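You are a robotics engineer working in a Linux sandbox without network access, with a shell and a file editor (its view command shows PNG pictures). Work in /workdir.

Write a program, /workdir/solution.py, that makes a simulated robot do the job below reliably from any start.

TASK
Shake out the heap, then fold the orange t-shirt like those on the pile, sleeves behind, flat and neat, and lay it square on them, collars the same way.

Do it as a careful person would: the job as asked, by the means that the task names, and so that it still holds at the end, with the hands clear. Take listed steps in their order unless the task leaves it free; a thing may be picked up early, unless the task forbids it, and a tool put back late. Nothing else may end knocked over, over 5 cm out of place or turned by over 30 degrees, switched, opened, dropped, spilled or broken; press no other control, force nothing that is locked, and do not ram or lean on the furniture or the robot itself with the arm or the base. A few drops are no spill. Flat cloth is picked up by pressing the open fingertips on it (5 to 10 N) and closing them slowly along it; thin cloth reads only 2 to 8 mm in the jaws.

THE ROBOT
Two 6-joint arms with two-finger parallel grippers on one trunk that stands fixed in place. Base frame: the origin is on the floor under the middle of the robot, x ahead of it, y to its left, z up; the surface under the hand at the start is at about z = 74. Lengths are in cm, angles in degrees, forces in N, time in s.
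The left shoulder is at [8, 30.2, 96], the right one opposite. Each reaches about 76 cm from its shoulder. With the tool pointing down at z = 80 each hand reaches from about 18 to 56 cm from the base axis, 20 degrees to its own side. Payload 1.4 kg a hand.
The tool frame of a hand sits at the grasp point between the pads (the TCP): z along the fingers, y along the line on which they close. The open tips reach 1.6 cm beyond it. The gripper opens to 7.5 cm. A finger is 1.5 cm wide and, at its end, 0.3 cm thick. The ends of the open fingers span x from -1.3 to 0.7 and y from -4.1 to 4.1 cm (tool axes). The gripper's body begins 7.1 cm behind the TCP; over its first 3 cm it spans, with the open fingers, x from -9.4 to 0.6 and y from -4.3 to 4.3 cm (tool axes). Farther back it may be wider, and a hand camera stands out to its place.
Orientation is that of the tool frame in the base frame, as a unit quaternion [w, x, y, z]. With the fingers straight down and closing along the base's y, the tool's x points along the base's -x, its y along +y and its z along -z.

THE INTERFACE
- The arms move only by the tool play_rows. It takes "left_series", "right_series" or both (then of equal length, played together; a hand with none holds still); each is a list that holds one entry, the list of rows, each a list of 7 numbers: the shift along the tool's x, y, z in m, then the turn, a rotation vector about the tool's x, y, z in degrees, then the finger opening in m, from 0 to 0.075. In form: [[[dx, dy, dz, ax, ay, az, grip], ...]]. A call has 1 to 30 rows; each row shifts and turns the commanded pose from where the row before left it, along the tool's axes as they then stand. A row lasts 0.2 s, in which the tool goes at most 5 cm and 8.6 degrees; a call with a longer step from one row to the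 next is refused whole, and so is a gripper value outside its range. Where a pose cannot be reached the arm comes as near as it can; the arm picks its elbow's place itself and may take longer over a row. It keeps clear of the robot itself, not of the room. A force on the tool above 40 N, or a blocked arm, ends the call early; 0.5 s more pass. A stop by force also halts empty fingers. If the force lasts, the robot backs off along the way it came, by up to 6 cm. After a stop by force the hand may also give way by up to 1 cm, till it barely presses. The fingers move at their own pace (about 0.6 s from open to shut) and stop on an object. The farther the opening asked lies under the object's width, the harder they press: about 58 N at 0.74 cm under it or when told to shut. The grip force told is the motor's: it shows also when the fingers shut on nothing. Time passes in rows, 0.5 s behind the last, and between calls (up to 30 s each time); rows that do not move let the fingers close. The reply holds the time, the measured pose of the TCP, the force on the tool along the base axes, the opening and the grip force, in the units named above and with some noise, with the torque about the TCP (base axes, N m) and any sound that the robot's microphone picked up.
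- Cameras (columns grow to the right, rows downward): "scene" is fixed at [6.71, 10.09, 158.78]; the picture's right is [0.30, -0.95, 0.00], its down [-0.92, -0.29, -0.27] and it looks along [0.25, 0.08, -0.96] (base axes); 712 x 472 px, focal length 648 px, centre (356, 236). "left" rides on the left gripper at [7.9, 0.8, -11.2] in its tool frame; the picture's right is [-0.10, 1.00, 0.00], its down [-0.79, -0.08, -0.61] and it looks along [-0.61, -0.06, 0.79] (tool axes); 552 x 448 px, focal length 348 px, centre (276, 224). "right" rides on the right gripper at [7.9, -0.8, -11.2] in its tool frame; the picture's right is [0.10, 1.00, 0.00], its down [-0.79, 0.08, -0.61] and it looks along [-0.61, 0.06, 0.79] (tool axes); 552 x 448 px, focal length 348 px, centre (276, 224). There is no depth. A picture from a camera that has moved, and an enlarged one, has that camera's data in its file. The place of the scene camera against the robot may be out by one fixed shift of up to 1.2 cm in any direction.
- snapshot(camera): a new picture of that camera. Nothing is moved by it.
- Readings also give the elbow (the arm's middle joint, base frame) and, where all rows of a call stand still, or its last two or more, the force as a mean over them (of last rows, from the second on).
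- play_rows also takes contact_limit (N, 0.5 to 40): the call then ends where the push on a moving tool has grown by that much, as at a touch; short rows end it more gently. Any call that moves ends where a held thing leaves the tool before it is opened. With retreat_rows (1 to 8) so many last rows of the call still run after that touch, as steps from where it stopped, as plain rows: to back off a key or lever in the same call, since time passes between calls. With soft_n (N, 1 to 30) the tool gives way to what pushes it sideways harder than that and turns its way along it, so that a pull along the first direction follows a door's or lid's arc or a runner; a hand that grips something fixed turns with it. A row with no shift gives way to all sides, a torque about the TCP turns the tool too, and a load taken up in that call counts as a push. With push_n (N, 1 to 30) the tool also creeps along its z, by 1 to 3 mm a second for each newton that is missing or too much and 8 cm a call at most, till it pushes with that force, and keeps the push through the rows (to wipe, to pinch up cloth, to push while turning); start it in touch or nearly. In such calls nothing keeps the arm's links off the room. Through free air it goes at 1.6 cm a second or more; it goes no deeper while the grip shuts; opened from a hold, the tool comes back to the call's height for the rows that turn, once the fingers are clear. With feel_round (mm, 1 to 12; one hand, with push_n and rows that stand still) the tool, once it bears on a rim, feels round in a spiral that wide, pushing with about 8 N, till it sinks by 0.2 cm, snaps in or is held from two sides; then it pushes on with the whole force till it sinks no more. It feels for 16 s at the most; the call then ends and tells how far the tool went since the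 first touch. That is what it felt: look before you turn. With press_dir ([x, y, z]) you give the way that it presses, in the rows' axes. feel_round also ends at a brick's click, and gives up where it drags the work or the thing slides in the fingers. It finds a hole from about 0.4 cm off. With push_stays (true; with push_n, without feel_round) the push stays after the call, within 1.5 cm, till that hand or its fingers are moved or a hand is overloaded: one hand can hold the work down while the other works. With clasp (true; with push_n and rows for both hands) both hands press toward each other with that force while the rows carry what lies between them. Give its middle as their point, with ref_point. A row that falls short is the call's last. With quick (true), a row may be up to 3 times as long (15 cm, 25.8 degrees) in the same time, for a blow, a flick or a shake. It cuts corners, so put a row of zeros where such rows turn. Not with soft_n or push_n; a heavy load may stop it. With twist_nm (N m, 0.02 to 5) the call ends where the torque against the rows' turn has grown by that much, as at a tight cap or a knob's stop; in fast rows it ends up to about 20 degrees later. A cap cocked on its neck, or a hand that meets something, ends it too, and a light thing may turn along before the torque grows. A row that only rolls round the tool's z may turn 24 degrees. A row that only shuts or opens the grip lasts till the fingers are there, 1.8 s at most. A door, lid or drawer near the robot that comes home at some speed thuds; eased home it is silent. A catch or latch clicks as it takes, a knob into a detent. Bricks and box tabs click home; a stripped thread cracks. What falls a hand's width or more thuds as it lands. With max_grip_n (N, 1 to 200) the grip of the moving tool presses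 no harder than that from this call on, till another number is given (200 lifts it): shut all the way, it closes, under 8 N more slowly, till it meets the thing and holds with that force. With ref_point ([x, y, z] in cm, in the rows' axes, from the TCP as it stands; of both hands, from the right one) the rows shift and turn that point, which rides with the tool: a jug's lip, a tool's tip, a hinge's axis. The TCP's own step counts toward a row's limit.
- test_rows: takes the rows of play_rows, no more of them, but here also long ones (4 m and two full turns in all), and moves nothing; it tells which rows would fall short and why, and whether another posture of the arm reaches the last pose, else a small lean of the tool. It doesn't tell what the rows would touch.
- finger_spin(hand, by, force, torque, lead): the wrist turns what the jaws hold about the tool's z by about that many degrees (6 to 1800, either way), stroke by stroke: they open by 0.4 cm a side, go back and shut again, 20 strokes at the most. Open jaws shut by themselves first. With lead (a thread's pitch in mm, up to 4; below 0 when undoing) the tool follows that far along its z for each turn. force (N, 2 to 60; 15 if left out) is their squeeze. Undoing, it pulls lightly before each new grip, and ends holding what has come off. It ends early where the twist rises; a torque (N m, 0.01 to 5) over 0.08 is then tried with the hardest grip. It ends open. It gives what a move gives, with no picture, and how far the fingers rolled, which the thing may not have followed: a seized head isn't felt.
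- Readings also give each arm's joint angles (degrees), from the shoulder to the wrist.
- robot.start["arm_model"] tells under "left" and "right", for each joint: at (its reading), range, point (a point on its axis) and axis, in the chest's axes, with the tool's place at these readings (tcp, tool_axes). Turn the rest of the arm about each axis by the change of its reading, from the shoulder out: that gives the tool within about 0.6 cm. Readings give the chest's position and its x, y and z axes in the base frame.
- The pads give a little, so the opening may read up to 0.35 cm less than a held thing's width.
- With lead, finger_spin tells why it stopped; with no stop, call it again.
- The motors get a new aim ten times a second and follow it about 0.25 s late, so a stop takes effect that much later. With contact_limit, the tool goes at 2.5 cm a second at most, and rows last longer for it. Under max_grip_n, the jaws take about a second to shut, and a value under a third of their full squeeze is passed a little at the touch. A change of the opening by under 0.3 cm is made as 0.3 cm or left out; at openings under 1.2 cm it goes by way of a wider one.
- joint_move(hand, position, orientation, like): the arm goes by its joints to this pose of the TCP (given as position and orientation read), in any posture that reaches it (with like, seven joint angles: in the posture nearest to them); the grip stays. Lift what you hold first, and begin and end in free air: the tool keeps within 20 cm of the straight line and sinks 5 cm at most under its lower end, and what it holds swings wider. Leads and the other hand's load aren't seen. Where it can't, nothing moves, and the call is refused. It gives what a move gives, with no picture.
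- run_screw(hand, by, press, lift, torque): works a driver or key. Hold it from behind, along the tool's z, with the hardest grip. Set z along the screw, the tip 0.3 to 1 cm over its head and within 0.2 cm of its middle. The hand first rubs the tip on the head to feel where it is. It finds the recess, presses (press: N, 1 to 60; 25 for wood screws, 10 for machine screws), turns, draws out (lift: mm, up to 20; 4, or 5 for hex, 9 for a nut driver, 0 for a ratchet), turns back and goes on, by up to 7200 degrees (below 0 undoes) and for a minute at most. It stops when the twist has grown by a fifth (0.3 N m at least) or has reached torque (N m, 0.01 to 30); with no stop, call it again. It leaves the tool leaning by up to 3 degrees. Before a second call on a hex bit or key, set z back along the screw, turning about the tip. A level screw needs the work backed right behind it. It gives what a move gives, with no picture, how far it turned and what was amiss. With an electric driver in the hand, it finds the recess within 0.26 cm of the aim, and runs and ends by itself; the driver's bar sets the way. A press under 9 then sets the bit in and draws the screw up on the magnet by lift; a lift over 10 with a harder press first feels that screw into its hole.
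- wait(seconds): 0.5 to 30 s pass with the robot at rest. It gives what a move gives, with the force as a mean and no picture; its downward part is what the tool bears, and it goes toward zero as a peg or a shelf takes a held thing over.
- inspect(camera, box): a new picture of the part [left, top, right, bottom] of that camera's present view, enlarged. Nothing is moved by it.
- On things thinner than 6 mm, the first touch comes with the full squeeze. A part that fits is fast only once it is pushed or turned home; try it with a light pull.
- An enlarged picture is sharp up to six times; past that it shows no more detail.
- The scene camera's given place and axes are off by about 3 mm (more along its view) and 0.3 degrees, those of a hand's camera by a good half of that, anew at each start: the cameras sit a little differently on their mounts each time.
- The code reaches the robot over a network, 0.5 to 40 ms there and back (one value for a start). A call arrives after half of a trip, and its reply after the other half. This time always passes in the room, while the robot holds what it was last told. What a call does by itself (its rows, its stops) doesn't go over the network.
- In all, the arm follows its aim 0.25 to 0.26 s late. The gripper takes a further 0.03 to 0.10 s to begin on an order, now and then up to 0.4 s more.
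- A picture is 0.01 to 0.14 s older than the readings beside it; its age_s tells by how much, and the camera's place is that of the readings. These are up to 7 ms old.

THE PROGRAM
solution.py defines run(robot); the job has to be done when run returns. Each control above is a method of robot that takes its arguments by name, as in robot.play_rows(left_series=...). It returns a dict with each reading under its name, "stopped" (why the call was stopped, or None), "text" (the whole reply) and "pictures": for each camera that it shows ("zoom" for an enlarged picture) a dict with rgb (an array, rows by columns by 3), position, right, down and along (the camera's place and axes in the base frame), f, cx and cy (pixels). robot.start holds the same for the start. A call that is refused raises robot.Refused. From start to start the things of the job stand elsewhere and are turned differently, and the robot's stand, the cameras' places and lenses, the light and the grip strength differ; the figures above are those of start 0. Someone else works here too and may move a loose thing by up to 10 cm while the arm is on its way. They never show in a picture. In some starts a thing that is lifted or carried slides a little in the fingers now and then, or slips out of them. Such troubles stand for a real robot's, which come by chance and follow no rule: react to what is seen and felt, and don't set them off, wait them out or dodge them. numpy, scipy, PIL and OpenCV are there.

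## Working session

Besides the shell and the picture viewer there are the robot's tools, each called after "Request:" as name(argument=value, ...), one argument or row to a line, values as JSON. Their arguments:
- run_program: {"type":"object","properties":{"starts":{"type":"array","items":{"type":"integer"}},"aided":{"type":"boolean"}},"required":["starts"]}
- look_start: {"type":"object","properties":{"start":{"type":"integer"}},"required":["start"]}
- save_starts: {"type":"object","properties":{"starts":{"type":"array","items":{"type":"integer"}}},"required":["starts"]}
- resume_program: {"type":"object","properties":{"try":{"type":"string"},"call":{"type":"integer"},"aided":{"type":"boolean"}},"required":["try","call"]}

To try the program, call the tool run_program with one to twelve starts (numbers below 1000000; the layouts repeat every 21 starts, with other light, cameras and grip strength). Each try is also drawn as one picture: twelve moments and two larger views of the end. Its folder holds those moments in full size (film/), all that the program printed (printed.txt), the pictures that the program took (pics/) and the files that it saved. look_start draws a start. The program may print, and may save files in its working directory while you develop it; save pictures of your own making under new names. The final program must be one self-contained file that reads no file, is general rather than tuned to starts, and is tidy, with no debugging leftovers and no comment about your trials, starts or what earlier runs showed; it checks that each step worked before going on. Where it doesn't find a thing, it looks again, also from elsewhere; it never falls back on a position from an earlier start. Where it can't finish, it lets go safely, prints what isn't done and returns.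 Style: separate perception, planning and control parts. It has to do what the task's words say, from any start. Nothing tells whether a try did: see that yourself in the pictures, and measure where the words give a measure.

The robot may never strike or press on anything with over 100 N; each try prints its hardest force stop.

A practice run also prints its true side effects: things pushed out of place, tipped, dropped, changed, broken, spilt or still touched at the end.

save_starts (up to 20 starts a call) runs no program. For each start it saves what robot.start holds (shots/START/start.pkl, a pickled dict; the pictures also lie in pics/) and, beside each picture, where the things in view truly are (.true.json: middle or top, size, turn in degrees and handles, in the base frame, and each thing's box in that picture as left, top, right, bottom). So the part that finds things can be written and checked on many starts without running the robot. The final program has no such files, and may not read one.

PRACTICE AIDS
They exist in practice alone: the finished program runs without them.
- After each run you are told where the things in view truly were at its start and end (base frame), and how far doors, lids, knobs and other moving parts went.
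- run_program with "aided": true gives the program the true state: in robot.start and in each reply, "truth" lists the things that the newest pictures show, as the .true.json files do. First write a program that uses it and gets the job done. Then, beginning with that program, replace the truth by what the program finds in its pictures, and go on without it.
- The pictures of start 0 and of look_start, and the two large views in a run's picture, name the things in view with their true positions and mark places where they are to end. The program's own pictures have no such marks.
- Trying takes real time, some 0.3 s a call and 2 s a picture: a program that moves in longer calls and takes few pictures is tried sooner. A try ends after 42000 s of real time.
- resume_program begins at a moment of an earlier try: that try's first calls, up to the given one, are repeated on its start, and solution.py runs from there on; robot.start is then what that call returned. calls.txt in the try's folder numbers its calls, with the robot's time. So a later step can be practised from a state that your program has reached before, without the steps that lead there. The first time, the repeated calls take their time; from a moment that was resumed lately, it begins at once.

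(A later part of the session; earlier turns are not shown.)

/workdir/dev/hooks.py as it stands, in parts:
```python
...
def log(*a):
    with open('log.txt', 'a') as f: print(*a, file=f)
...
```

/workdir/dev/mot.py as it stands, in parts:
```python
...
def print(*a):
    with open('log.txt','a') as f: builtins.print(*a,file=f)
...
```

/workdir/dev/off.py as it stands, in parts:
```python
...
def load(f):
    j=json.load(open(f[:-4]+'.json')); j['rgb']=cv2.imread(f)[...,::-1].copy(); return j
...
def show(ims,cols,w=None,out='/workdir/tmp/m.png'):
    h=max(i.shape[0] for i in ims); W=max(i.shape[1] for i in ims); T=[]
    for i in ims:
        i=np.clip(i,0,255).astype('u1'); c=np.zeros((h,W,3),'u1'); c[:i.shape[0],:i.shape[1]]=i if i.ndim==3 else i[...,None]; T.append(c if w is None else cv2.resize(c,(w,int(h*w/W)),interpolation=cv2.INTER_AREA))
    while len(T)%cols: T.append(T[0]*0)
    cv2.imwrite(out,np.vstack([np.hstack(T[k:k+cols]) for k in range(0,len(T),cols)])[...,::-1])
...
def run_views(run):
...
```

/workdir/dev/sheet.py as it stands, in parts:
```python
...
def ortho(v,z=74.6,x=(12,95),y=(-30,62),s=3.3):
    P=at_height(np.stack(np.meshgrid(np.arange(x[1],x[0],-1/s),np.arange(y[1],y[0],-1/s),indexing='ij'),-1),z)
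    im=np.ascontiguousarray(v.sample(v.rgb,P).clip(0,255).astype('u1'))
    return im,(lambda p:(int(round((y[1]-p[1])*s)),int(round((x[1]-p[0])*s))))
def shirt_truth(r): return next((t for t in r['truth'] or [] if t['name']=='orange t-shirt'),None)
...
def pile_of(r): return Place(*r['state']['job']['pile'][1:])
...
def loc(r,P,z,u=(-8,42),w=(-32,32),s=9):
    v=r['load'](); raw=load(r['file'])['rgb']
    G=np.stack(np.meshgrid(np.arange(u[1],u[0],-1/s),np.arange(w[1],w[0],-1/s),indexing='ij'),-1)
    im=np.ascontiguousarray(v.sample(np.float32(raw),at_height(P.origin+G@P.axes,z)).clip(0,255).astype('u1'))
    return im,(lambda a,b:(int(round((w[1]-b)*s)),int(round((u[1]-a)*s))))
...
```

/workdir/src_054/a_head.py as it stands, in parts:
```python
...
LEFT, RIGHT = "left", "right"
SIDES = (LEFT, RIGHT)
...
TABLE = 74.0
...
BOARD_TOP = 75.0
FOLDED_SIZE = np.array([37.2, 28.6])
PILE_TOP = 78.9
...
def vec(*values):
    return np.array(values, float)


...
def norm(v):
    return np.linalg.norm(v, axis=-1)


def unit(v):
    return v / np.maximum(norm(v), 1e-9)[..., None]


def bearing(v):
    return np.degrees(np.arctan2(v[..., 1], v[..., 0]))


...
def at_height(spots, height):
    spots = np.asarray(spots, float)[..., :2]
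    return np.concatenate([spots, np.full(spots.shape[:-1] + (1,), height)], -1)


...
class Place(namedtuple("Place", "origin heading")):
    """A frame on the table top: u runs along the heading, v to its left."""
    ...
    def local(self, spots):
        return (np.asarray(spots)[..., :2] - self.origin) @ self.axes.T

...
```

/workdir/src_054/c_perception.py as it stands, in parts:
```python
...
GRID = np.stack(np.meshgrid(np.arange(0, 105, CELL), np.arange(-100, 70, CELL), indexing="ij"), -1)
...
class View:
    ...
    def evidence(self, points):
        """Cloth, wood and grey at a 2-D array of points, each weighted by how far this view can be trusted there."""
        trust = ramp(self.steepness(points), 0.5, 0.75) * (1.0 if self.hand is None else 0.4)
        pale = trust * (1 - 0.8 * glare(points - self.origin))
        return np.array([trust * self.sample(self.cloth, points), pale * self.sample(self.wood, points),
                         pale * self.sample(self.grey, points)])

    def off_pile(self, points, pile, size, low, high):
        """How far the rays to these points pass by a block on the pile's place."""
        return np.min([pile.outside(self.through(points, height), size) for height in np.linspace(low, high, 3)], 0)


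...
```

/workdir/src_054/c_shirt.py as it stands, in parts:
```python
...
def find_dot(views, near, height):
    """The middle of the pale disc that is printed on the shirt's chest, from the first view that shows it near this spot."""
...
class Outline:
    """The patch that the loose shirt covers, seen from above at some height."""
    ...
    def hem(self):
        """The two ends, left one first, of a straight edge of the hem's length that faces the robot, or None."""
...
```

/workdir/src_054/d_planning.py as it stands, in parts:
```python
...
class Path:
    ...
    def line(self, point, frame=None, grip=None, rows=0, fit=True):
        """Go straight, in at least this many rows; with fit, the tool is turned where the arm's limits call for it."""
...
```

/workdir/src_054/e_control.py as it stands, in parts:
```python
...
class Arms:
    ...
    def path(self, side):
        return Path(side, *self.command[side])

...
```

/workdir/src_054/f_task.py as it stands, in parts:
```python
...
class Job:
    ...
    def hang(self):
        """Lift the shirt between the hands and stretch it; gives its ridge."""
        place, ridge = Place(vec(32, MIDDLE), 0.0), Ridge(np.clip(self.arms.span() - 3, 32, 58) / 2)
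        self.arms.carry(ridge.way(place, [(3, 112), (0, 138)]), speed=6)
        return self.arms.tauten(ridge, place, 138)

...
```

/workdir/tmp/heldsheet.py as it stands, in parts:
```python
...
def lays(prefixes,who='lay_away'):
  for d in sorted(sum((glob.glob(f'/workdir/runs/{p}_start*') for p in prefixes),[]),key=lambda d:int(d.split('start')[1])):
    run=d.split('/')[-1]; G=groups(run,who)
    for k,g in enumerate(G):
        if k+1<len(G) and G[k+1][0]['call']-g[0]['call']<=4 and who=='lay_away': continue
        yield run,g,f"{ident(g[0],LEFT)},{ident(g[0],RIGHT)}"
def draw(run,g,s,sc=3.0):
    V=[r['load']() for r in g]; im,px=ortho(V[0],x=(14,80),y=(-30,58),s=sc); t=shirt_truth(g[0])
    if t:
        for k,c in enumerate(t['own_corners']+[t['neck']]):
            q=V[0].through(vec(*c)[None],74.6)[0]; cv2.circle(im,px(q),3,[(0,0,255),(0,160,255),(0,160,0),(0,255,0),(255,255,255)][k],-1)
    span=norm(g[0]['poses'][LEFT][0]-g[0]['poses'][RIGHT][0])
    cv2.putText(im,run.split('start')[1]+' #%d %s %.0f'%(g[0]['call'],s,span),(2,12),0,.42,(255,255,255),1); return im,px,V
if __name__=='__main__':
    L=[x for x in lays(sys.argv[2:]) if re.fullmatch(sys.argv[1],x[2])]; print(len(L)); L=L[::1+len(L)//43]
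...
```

View /workdir/tmp/m1.png

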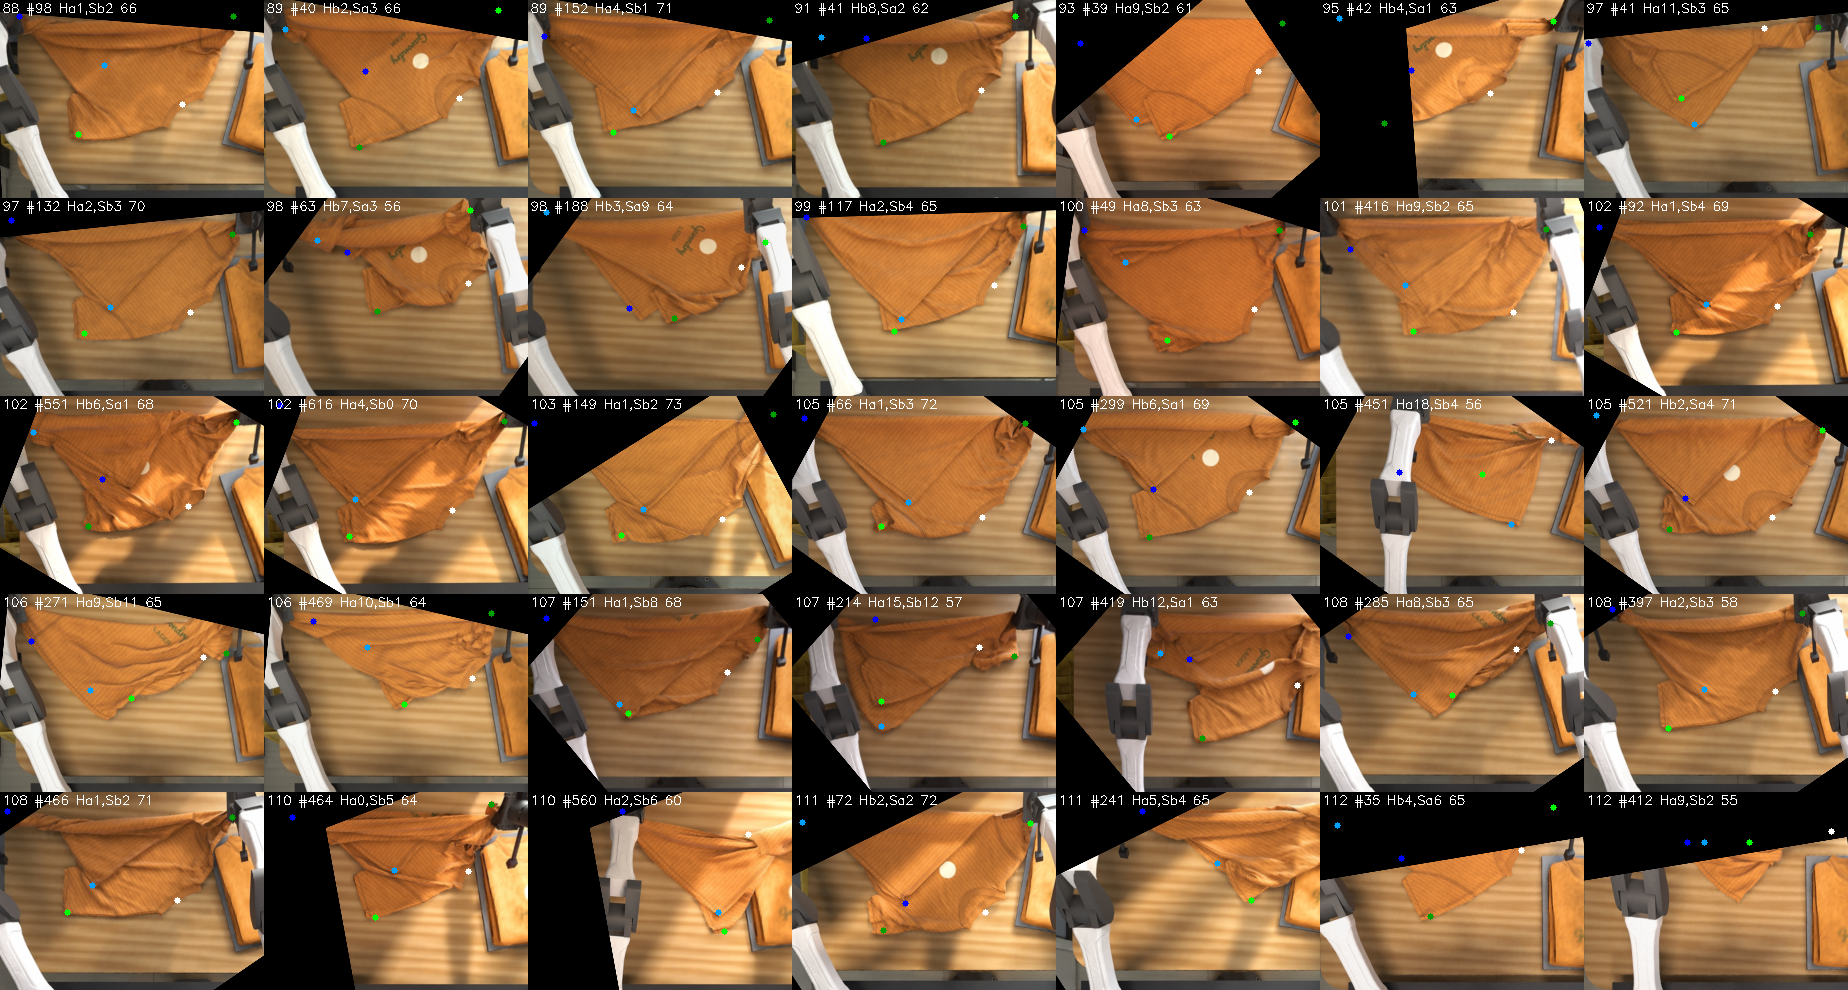

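View /workdir/tmp/m2.png

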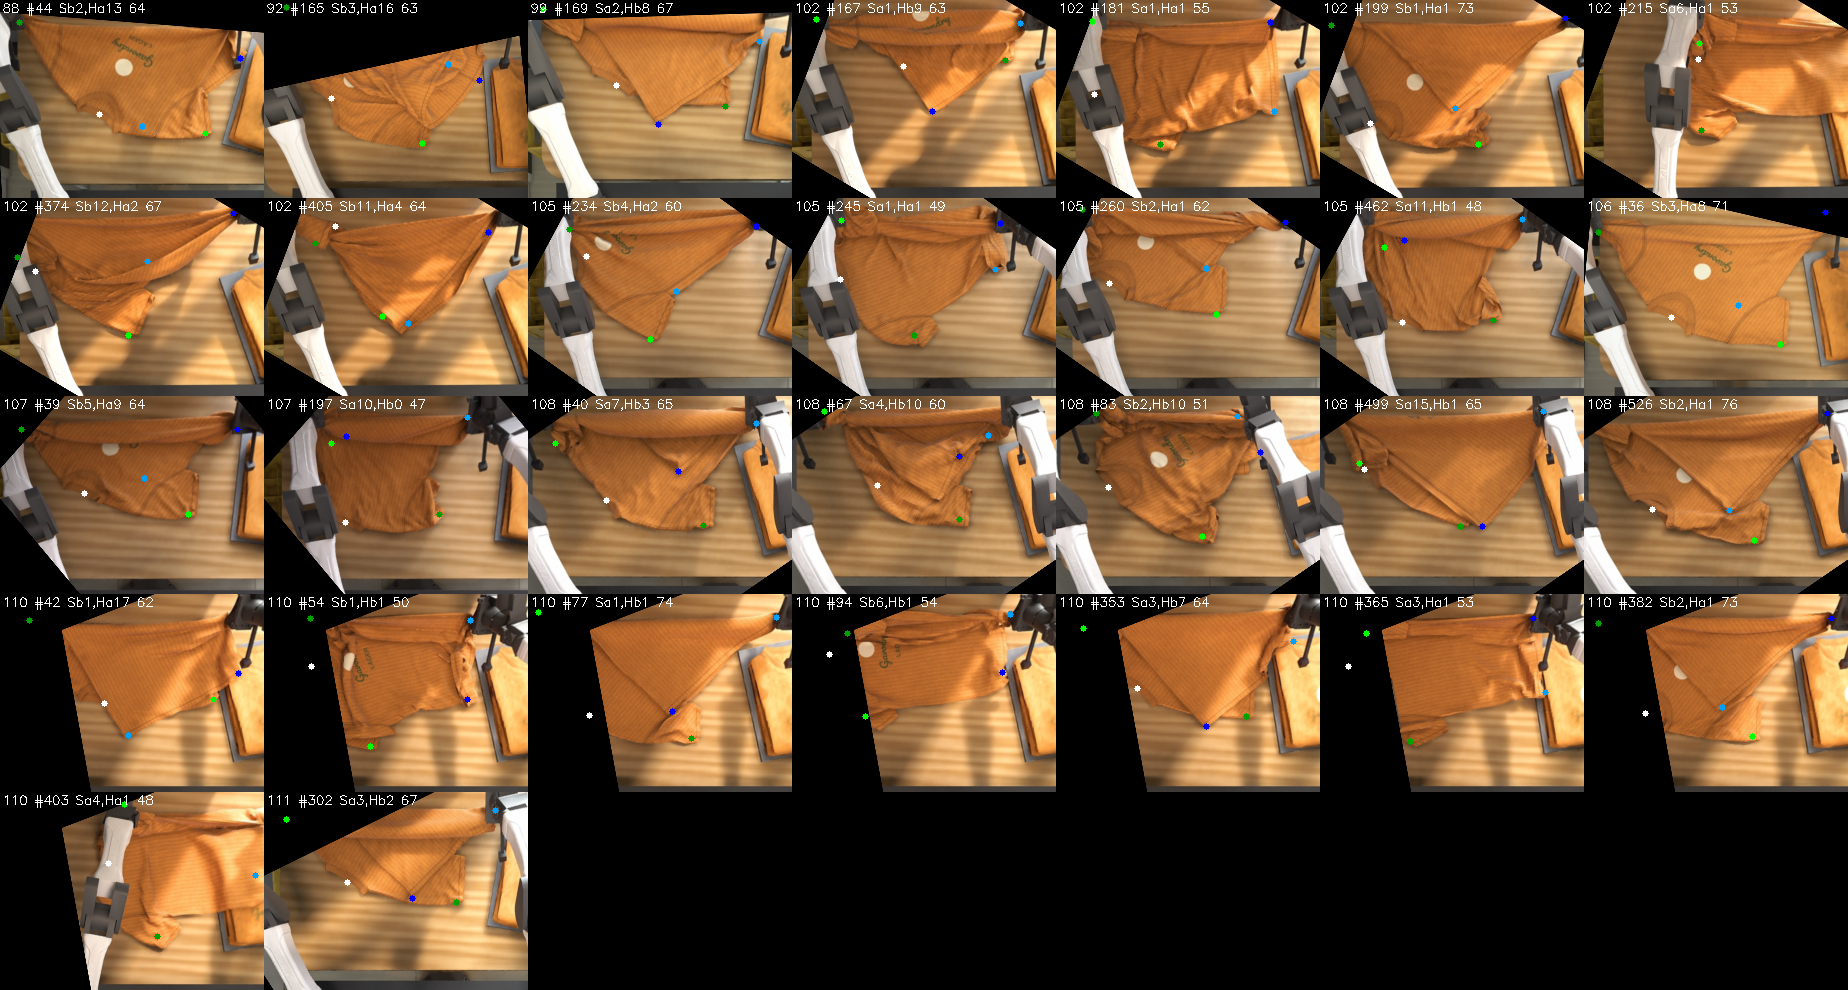

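View /workdir/tmp/m.png

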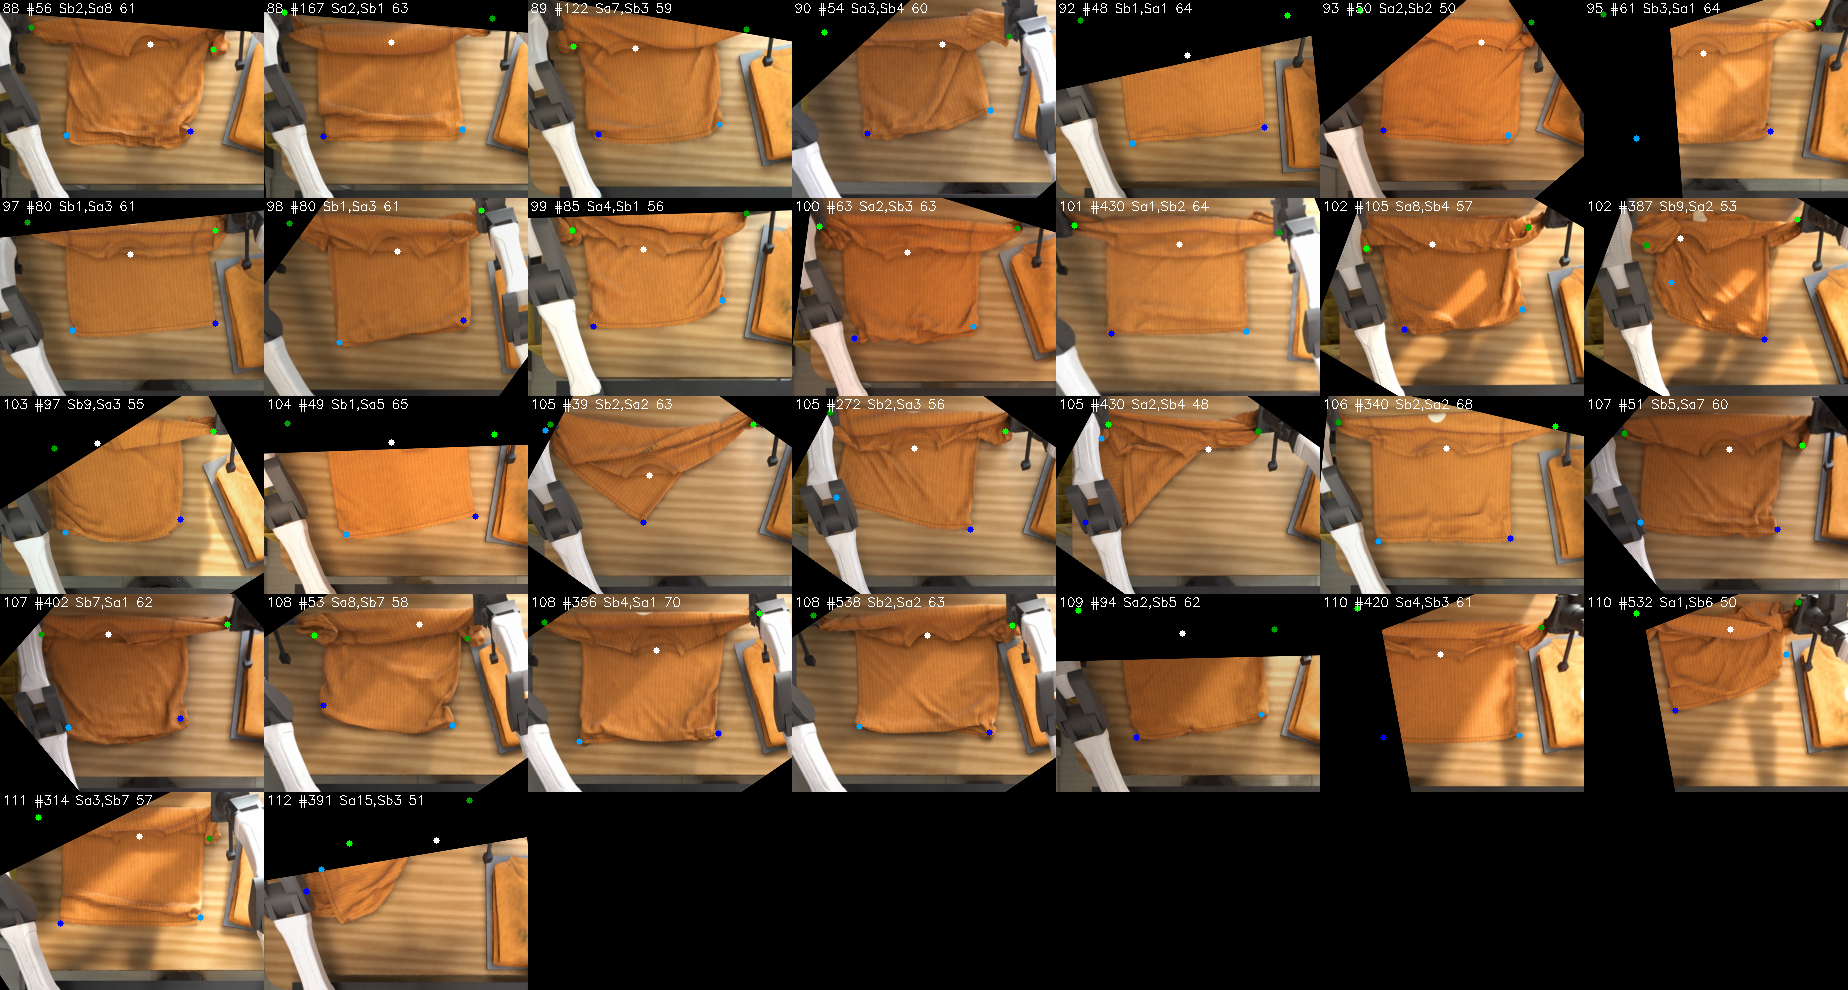

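```bash
cd /workdir; cat > tmp/poly.py <<'EOF'
import sys; sys.path.insert(0,'/workdir/dev')
from sheet import *
ims=[]
for run,call in (('054_start101',446),('054_start108',554)):
    r=[r for r in run_views(run) if r['call']==call][0]; t=shirt_truth(r); c=np.array(t['own_corners'])[:,:2]
    a,b=sorted(c[:2],key=lambda p:-p[1]); P=Place((a+b)/2,bearing(a-b)-90)
    im,px=loc(r,P,74.5,(-5,72),(-42,42),10)
    for u in range(0,72,5): cv2.line(im,px(u,42),px(u,-42),(255,255,255) if u%10==0 else (150,150,150),1)
    for v in range(-40,41,5): cv2.line(im,px(-5,v),px(72,v),(255,255,255) if v%10==0 else (150,150,150),1)
    for q in list(c)+[t['neck'][:2]]: cv2.circle(im,px(*P.local(vec(*q))),4,(0,0,255),-1)
    print(P.local(c),P.local(vec(*t['neck']))); ims.append(im)
show(ims,2)
EOF
rm -f tmp/m.png; python3 tmp/poly.py; for p in 038 041 042; do ls runs/${p}_start*/views.pkl | wc -l; done; python3 tmp/held.py 042 | head -40
```

```text
[[ -0.   22.6]
 [  0.  -22.6]
 [ 55.3 -32. ]
 [ 55.8  30.3]] [64.   1.7]
[[ -0.  -21.2]
 [  0.   21.2]
 [ 48.6  27. ]
 [ 50.1 -30.6]] [61.   2.4]
12
12
12
76 [-,N9] [Ha3,-] (Ha3,Sb6) (Hb2,Sb11) (Hb2,Sa2) (Sb7,Sa2) (Hb8,Sa2) [Sb3,-] (Sb3,Sa3) DOWN0.84
        [Ha5,-] (Ha5,Sb8)
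77 [-,Sa12] [Hb11,-] (Hb7,Sa7) (Hb9,Sb1) (Sa1,Sb1) UP0.83
       
78 [-,Ha16] [Hb5,-] (Hb5,N2) (Hb4,Sa3) (Sb3,Sa2) DOWN0.88
        UP0.73
        UP0.86
       
79 [-,Sa15] [Sb1,-] (Sb2,Ha6) (Sb2,Sa8) DOWN0.90
        UP0.66
        UP0.81
        [Ha2,-] (Ha2,Sb1) (Sa1,Sb1) UP0.93
       
80 
81 [-,Sa14] [Sb1,-] (Sb1,Sa1) (Hb10,Sa2) (Hb11,Ha1) (Sb13,Sa1) (Hb15,Sa1) (Ha0,Sa1) [-,Sb7] (Ha0,Sb6) (Sa1,Sb6) UP0.84
       
82 [-,Sb6] [Ha1,-] (Ha1,Sb1) (Sa2,Sb1) UP0.90
       
83 [-,Ha8] [Sb2,-] (Sb2,Ha8) (Sb2,Sa6) DOWN0.87
        [Ha3,-] (Ha3,N4) (Hb2,N4) (Ha2,N4) [Hb2,-] (Hb2,Sa2) (Sb3,Sa2)
84 [-,Ha6] [Sb2,-] (Sb3,Ha3) (Sb3,Sa6) DOWN0.86
        [Ha2,-] (Ha2,Sb5) (Sa2,Sb7) UP0.94
       
85 [-,Ha23] [Hb1,-] (Hb2,Sa1) (Sb2,Sa1) DOWN0.88
        [Ha3,-] (Ha3,Sb4) (Sa0,Sb4) UP0.86
        [Ha2,-] (Ha3,Sb6)
86 [-,Ha9] [Sb2,-] (Sb3,Ha1) (Sb3,Sa1) DOWN0.85
        UP0.68
        UP0.71
        [Ha1,-] (Ha1,Sb2) (Sa1,Sb2) UP0.86
       
87 [-,Sb8] [Sa1,-] (Sa2,Hb7) (Sa2,Sb2) UP0.89
       
```

View /workdir/tmp/m.png

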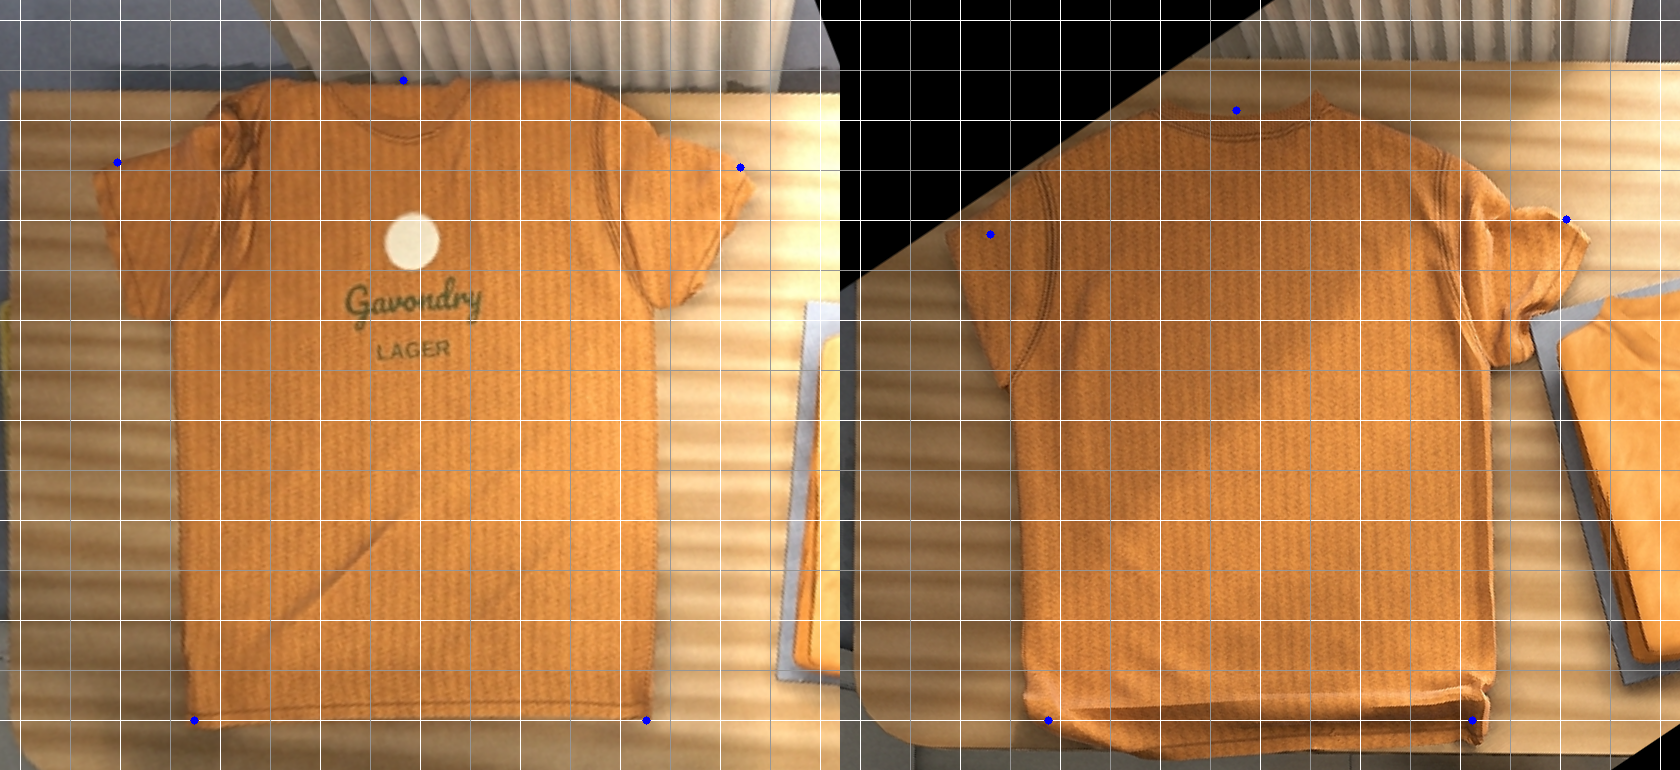

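```bash
cd /workdir; cat > tmp/hangdata.py <<'EOF'
import sys; sys.path.insert(0,'/workdir/dev'); sys.path.insert(0,'/workdir/tmp')
from heldsheet import *
D=[]
G=GRID[::4,::4]; P=at_height(G,TABLE+.6)
for run,g,s in lays(['042','052','054']):
    r=g[0]; t=shirt_truth(r)
    if not t: continue
    V=[x['load']() for x in g]; pile=pile_of(r)
    c,w,gr=sum(v.evidence(P)*(v.off_pile(P,pile,FOLDED_SIZE+2.5,BOARD_TOP,PILE_TOP)>0) for v in V)
    tips={a:r['poses'][a][0]+1.6*r['poses'][a][1][:,2] for a in SIDES}
    cmd={a:r['state']['command'][a][0]+1.6*r['state']['command'][a][1][:,2] for a in SIDES}
    try: o=Outline(V,pile); hem=o.hem(); rim,bt=o.rim,o.by_table; spots=o.spots[::3]
    except Trouble: hem=rim=bt=spots=None
    im,px=ortho(V[0],x=(14,80),y=(-30,58),s=3.0)
    D.append(dict(run=run,call=r['call'],s=s,c=np.float16(c),w=np.float16(w),tips=tips,cmd=cmd,marks=np.array(t['own_corners']+[t['neck']]),hem=hem,rim=rim,bt=bt,im=im,pile=tuple(pile),dot=find_dot(V,vec(60,10),TABLE+1)))
pickle.dump(D,open('/workdir/tmp/hang.pkl','wb')); print(len(D))
EOF
time python3 tmp/hangdata.py
```

```text
336
real	1m23.355s
user	1m16.601s
sys	0m6.314s
```

```bash
cd /workdir; cat > tmp/hangfit.py <<'EOF'
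import sys; sys.path.insert(0,'/workdir/dev')
from off import *
HALF=np.array([(0,0),(0,23.2),(40,23.2),(40.5,26),(54,33.5),(61.5,22),(67,8),(65.5,0)],float)
POLY=np.vstack([HALF,HALF[-2::-1]*(1,-1)])
def resample(poly,step):
    return np.vstack([np.linspace(a,b,max(1,round(norm(b-a)/step)),endpoint=False) for a,b in zip(poly,poly[1:])])
HOLDS=resample(POLY,4); RIM=resample(POLY,.7)
MARK=np.array([(0,23.2),(0,-23.2),(54,-33.5),(54,33.5),(65.5,0)])
def hang(points,a,b):
    "(to the left of the middle, depth)"
    along=unit(a-b); rel=points-((a+b)/2)[:,None]
    v=(rel*along[:,None]).sum(-1); d=np.abs(rel[...,0]*along[:,None,1]-rel[...,1]*along[:,None,0])
    h=norm(a-b)[:,None]/2; over=np.maximum(np.abs(v)-h,0)
    return v-.6*np.sign(v)*over,np.hypot(d,over*.8)
def fit(d,PAR=dict(l0=3,ls=4.,wl=25,wx=.15,ws=1.5,xmax=60)):
    yl,yr=d['tips'][LEFT][1],d['tips'][RIGHT][1]; span=norm(d['tips'][LEFT]-d['tips'][RIGHT]); mid=(yl+yr)/2
    c,w=np.float32(d['c']),np.float32(d['w']); vote=(c-w)/(c+w+.1); vote[PAR['xmax']:]=0; vote[:18]=0
    S=np.cumsum(vote[::-1],0)[::-1]
    i,j=np.nonzero((HOLDS[:,1]>=0)[:,None]&(np.abs(norm(HOLDS[:,None]-HOLDS)-span-5)<9)); a,b=HOLDS[i],HOLDS[j]
    v,dep=hang(RIM,a,b); prof=np.zeros((len(a),101)); np.maximum.at(prof,(np.arange(len(a))[:,None],np.round(v).astype(int)+50),dep)
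    L=norm(a-b); x0=np.arange(66,95,1.); sh=np.arange(-4,5,2)
    cols=np.clip(np.round(mid+100).astype(int)+np.arange(-50,51)+sh[:,None],0,169)
    rows=np.clip(np.round(x0[:,None]-prof[:,None]).astype(int),0,104)
    sc=np.stack([S[rows,col].sum(-1) for col in cols],-1)
    best_possible=S.max(0)[cols[2]].sum()
    pr=PAR['wl']*(((L-span-PAR['l0'])/PAR['ls'])**2/2)[:,None,None]*.3+PAR['wx']*((x0-78)**2)[:,None]+PAR['ws']*sh**2
    tot=sc-pr; k,m,n=np.unravel_index(tot.argmax(),tot.shape)
    mv,md=hang(MARK,a[k:k+1],b[k:k+1])
    return dict(a=a[k],b=b[k],x0=x0[m],sh=sh[n],mis=best_possible-sc[k,m,n],L=L[k],span=span,rim=np.stack([x0[m]-dep[k],mid+sh[n]+v[k]],1),marks=np.stack([x0[m]-md[0],mid+sh[n]+mv[0]],1),seen=np.abs(vote).sum(),all=(a,b,tot.max((1,2))))
def name(p):
    dd=norm(MARK-p); k=dd.argmin(); return ['Ha','Hb','Sb','Sa','N'][k]+'%.0f'%dd[k]
def draw(d,f):
    im=d['im'].copy(); px=lambda p:(int(round((58-p[1])*3)),int(round((80-p[0])*3)))
    for p in f['rim'][::2]: cv2.circle(im,px(p),0,(0,255,255),-1)
    for k,q in enumerate(d['marks']): cv2.circle(im,px(q),3,[(0,0,255),(0,160,255),(0,160,0),(0,255,0),(255,255,255)][k],-1)
    cv2.putText(im,d['run'].split('start')[1]+' #%d %s %.0f'%(d['call'],d['s'],f['span']),(2,12),0,.42,(255,255,255),1)
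    cv2.putText(im,'%s,%s m%.0f x%.0f'%(name(f['a']),name(f['b']),f['mis'],f['x0']),(2,192),0,.45,(255,255,0),1); return im
D=pickle.load(open('/workdir/tmp/hang.pkl','rb'))
if __name__=='__main__':
    import re
    L=[d for d in D if re.fullmatch(sys.argv[1],d['s'])]; print(len(L)); L=L[int(sys.argv[2]) if sys.argv[2:] else 0::1+len(L)//43]; t=time.time()
    show([draw(d,fit(d)) for d in L],7); print(time.time()-t)
EOF
rm -f tmp/m.png; python3 tmp/hangfit.py '.*'
```

```text
336
1.8459129333496094
```

View /workdir/tmp/m.png

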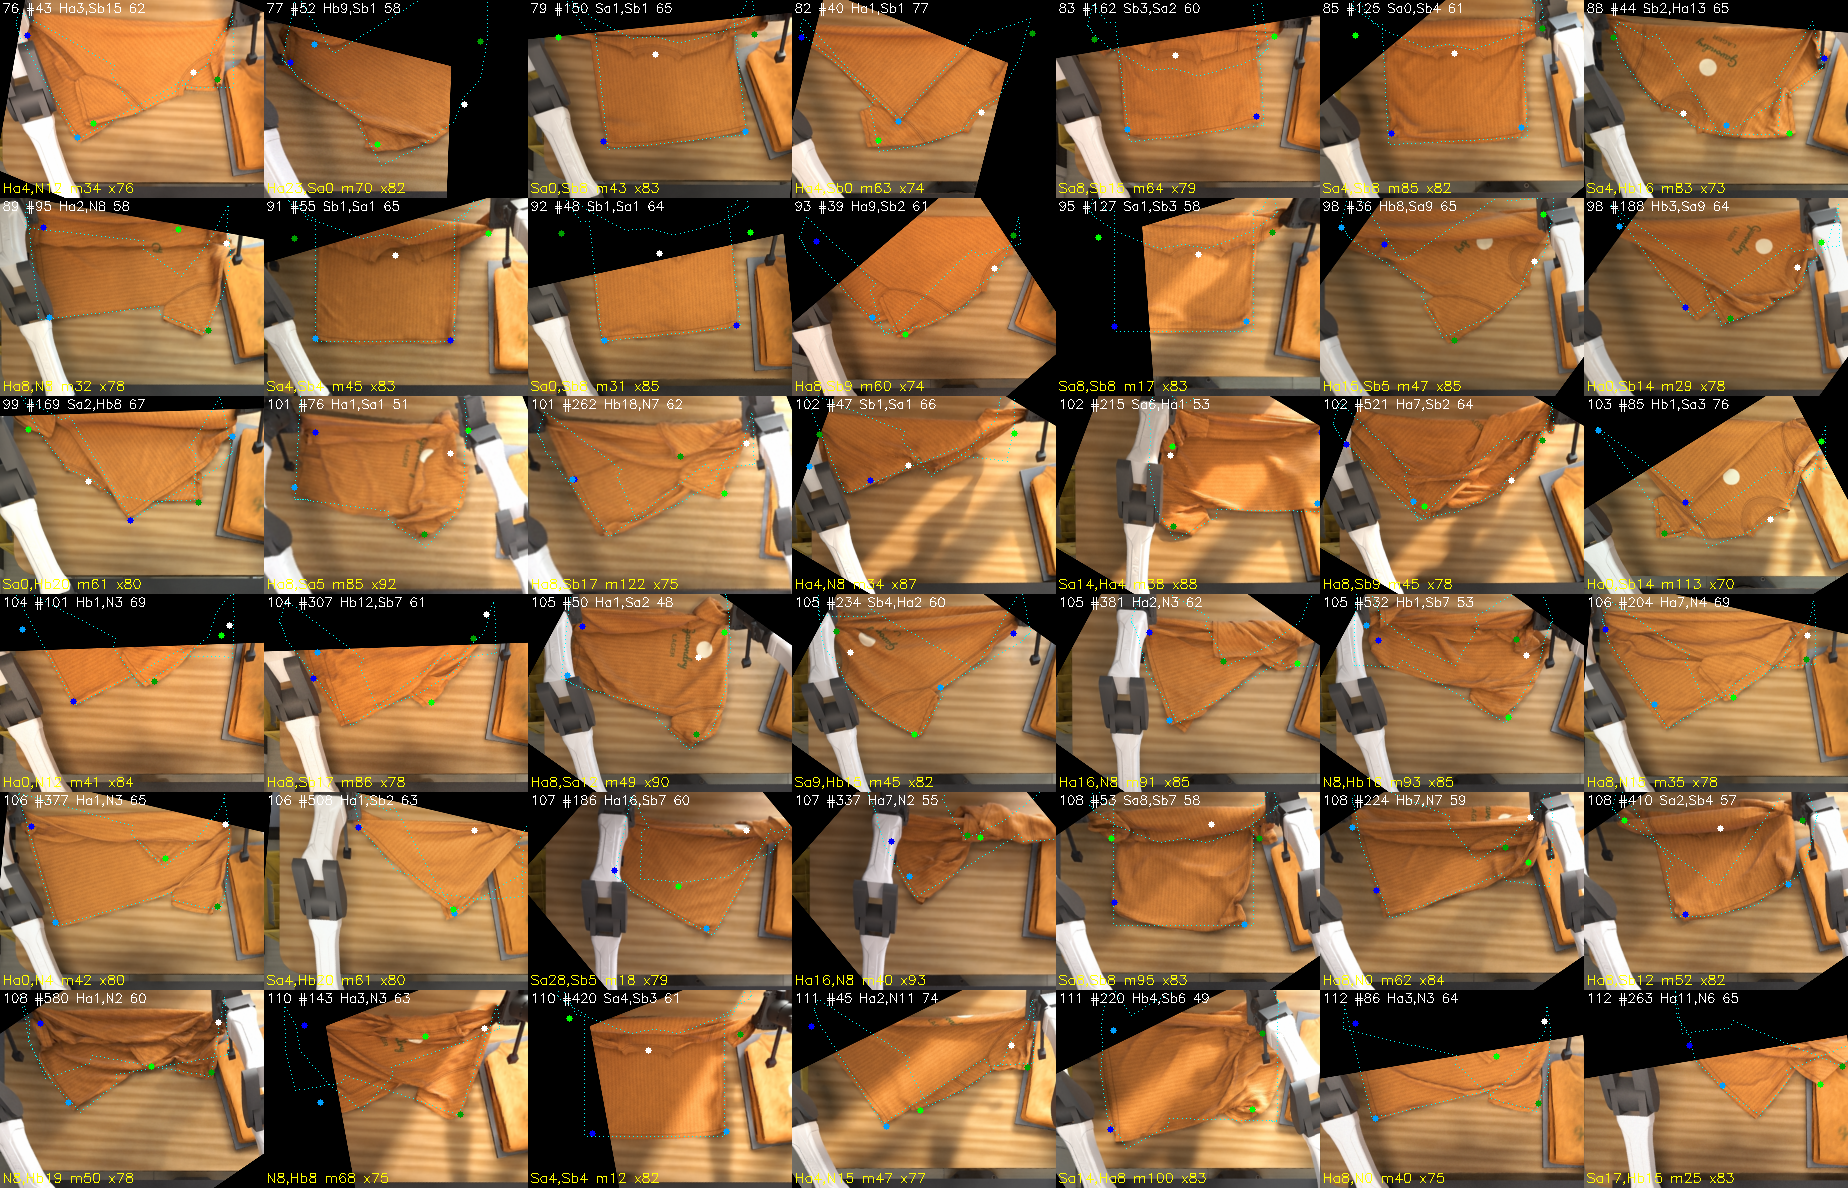

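```bash
cd /workdir; cat > tmp/gaps.py <<'EOF'
import sys; sys.path.insert(0,'/workdir/tmp')
from hangfit import *
import re,collections
out=collections.defaultdict(list)
for d in D:
    g={}
    for l in open(f"/workdir/runs/{d['run']}/log.txt"):
        m=re.match(r'#(\d+) ',l)
        if m and int(m.group(1))>d['call']: break
        for s,x in re.findall(r'\| ([lr]) .*? g([\d.]+)',l): g[s]=float(x)
    for side in SIDES:
        dd=norm(d['marks']-d['tips'][side]); o=np.argsort(dd); N=['H','H','S','S','N']
        k=N[o[0]]+('near' if dd[o[0]]<5 else 'far')+('+'+N[o[1]] if dd[o[1]]<7.5 else '')
        if not out[k] or out[k][-1][1:]!=(d['run'][9:],side): out[k].append((g[side[0]],d['run'][9:],side))
for k in sorted(out): print(k,len(out[k]),np.array(sorted(x[0] for x in out[k]))*100)
EOF
python3 tmp/gaps.py
```

```text
Hfar 32 [18. 19. 20. 22. 22. 23. 24. 25. 26. 26. 27. 27. 29. 30. 31. 32. 32. 32. 33. 33. 35. 36. 36. 38. 44. 45. 45. 45. 48. 54. 59. 69.]
Hnear 48 [18. 18. 18. 21. 22. 22. 23. 23. 23. 24. 25. 26. 27. 27. 27. 29. 29. 29. 29. 30. 30. 30. 30. 30. 32. 32. 33. 33. 34. 35. 35. 35. 36. 36. 37. 38. 38. 39. 39. 40. 43. 44. 45. 45. 49. 52. 61. 70.]
Nfar 14 [29. 31. 31. 32. 34. 35. 37. 38. 42. 42. 43. 46. 48. 50.]
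Nfar+S 1 [61.]
Nnear 17 [18. 18. 19. 22. 22. 25. 26. 29. 30. 31. 31. 32. 34. 35. 39. 41. 43.]
Nnear+S 1 [32.]
Sfar 38 [18. 22. 23. 24. 26. 26. 26. 26. 26. 27. 27. 27. 28. 28. 28. 29. 29. 29. 29. 32. 33. 33. 34. 34. 37. 38. 38. 38. 40. 40. 41. 42. 43. 43. 43. 44. 44. 46.]
Snear 132 [17. 19. 21. 21. 21. 22. 22. 22. 22. 22. 22. 23. 23. 23. 23. 23. 24. 24. 24. 24. 25. 25. 25. 26. 26. 26. 26. 27. 27. 27. 27. 27. 27. 28. 28. 28. 28. 29. 29. 29. 29. 29. 29. 29. 29. 29. 29. 29. 29.
 29. 30. 30. 30. 30. 30. 31. 31. 31. 31. 31. 31. 32. 32. 32. 32. 32. 32. 32. 33. 33. 33. 34. 34. 34. 34. 34. 34. 34. 34. 35. 35. 35. 35. 35. 35. 36. 36. 37. 37. 38. 38. 38. 38. 38. 38. 39. 39. 39.
 39. 40. 40. 41. 41. 41. 41. 41. 42. 42. 42. 42. 42. 43. 43. 44. 44. 45. 46. 46. 47. 48. 49. 49. 50. 51. 51. 55. 59. 59. 62. 62. 62. 68.]
Snear+H 4 [33. 39. 40. 55.]
```

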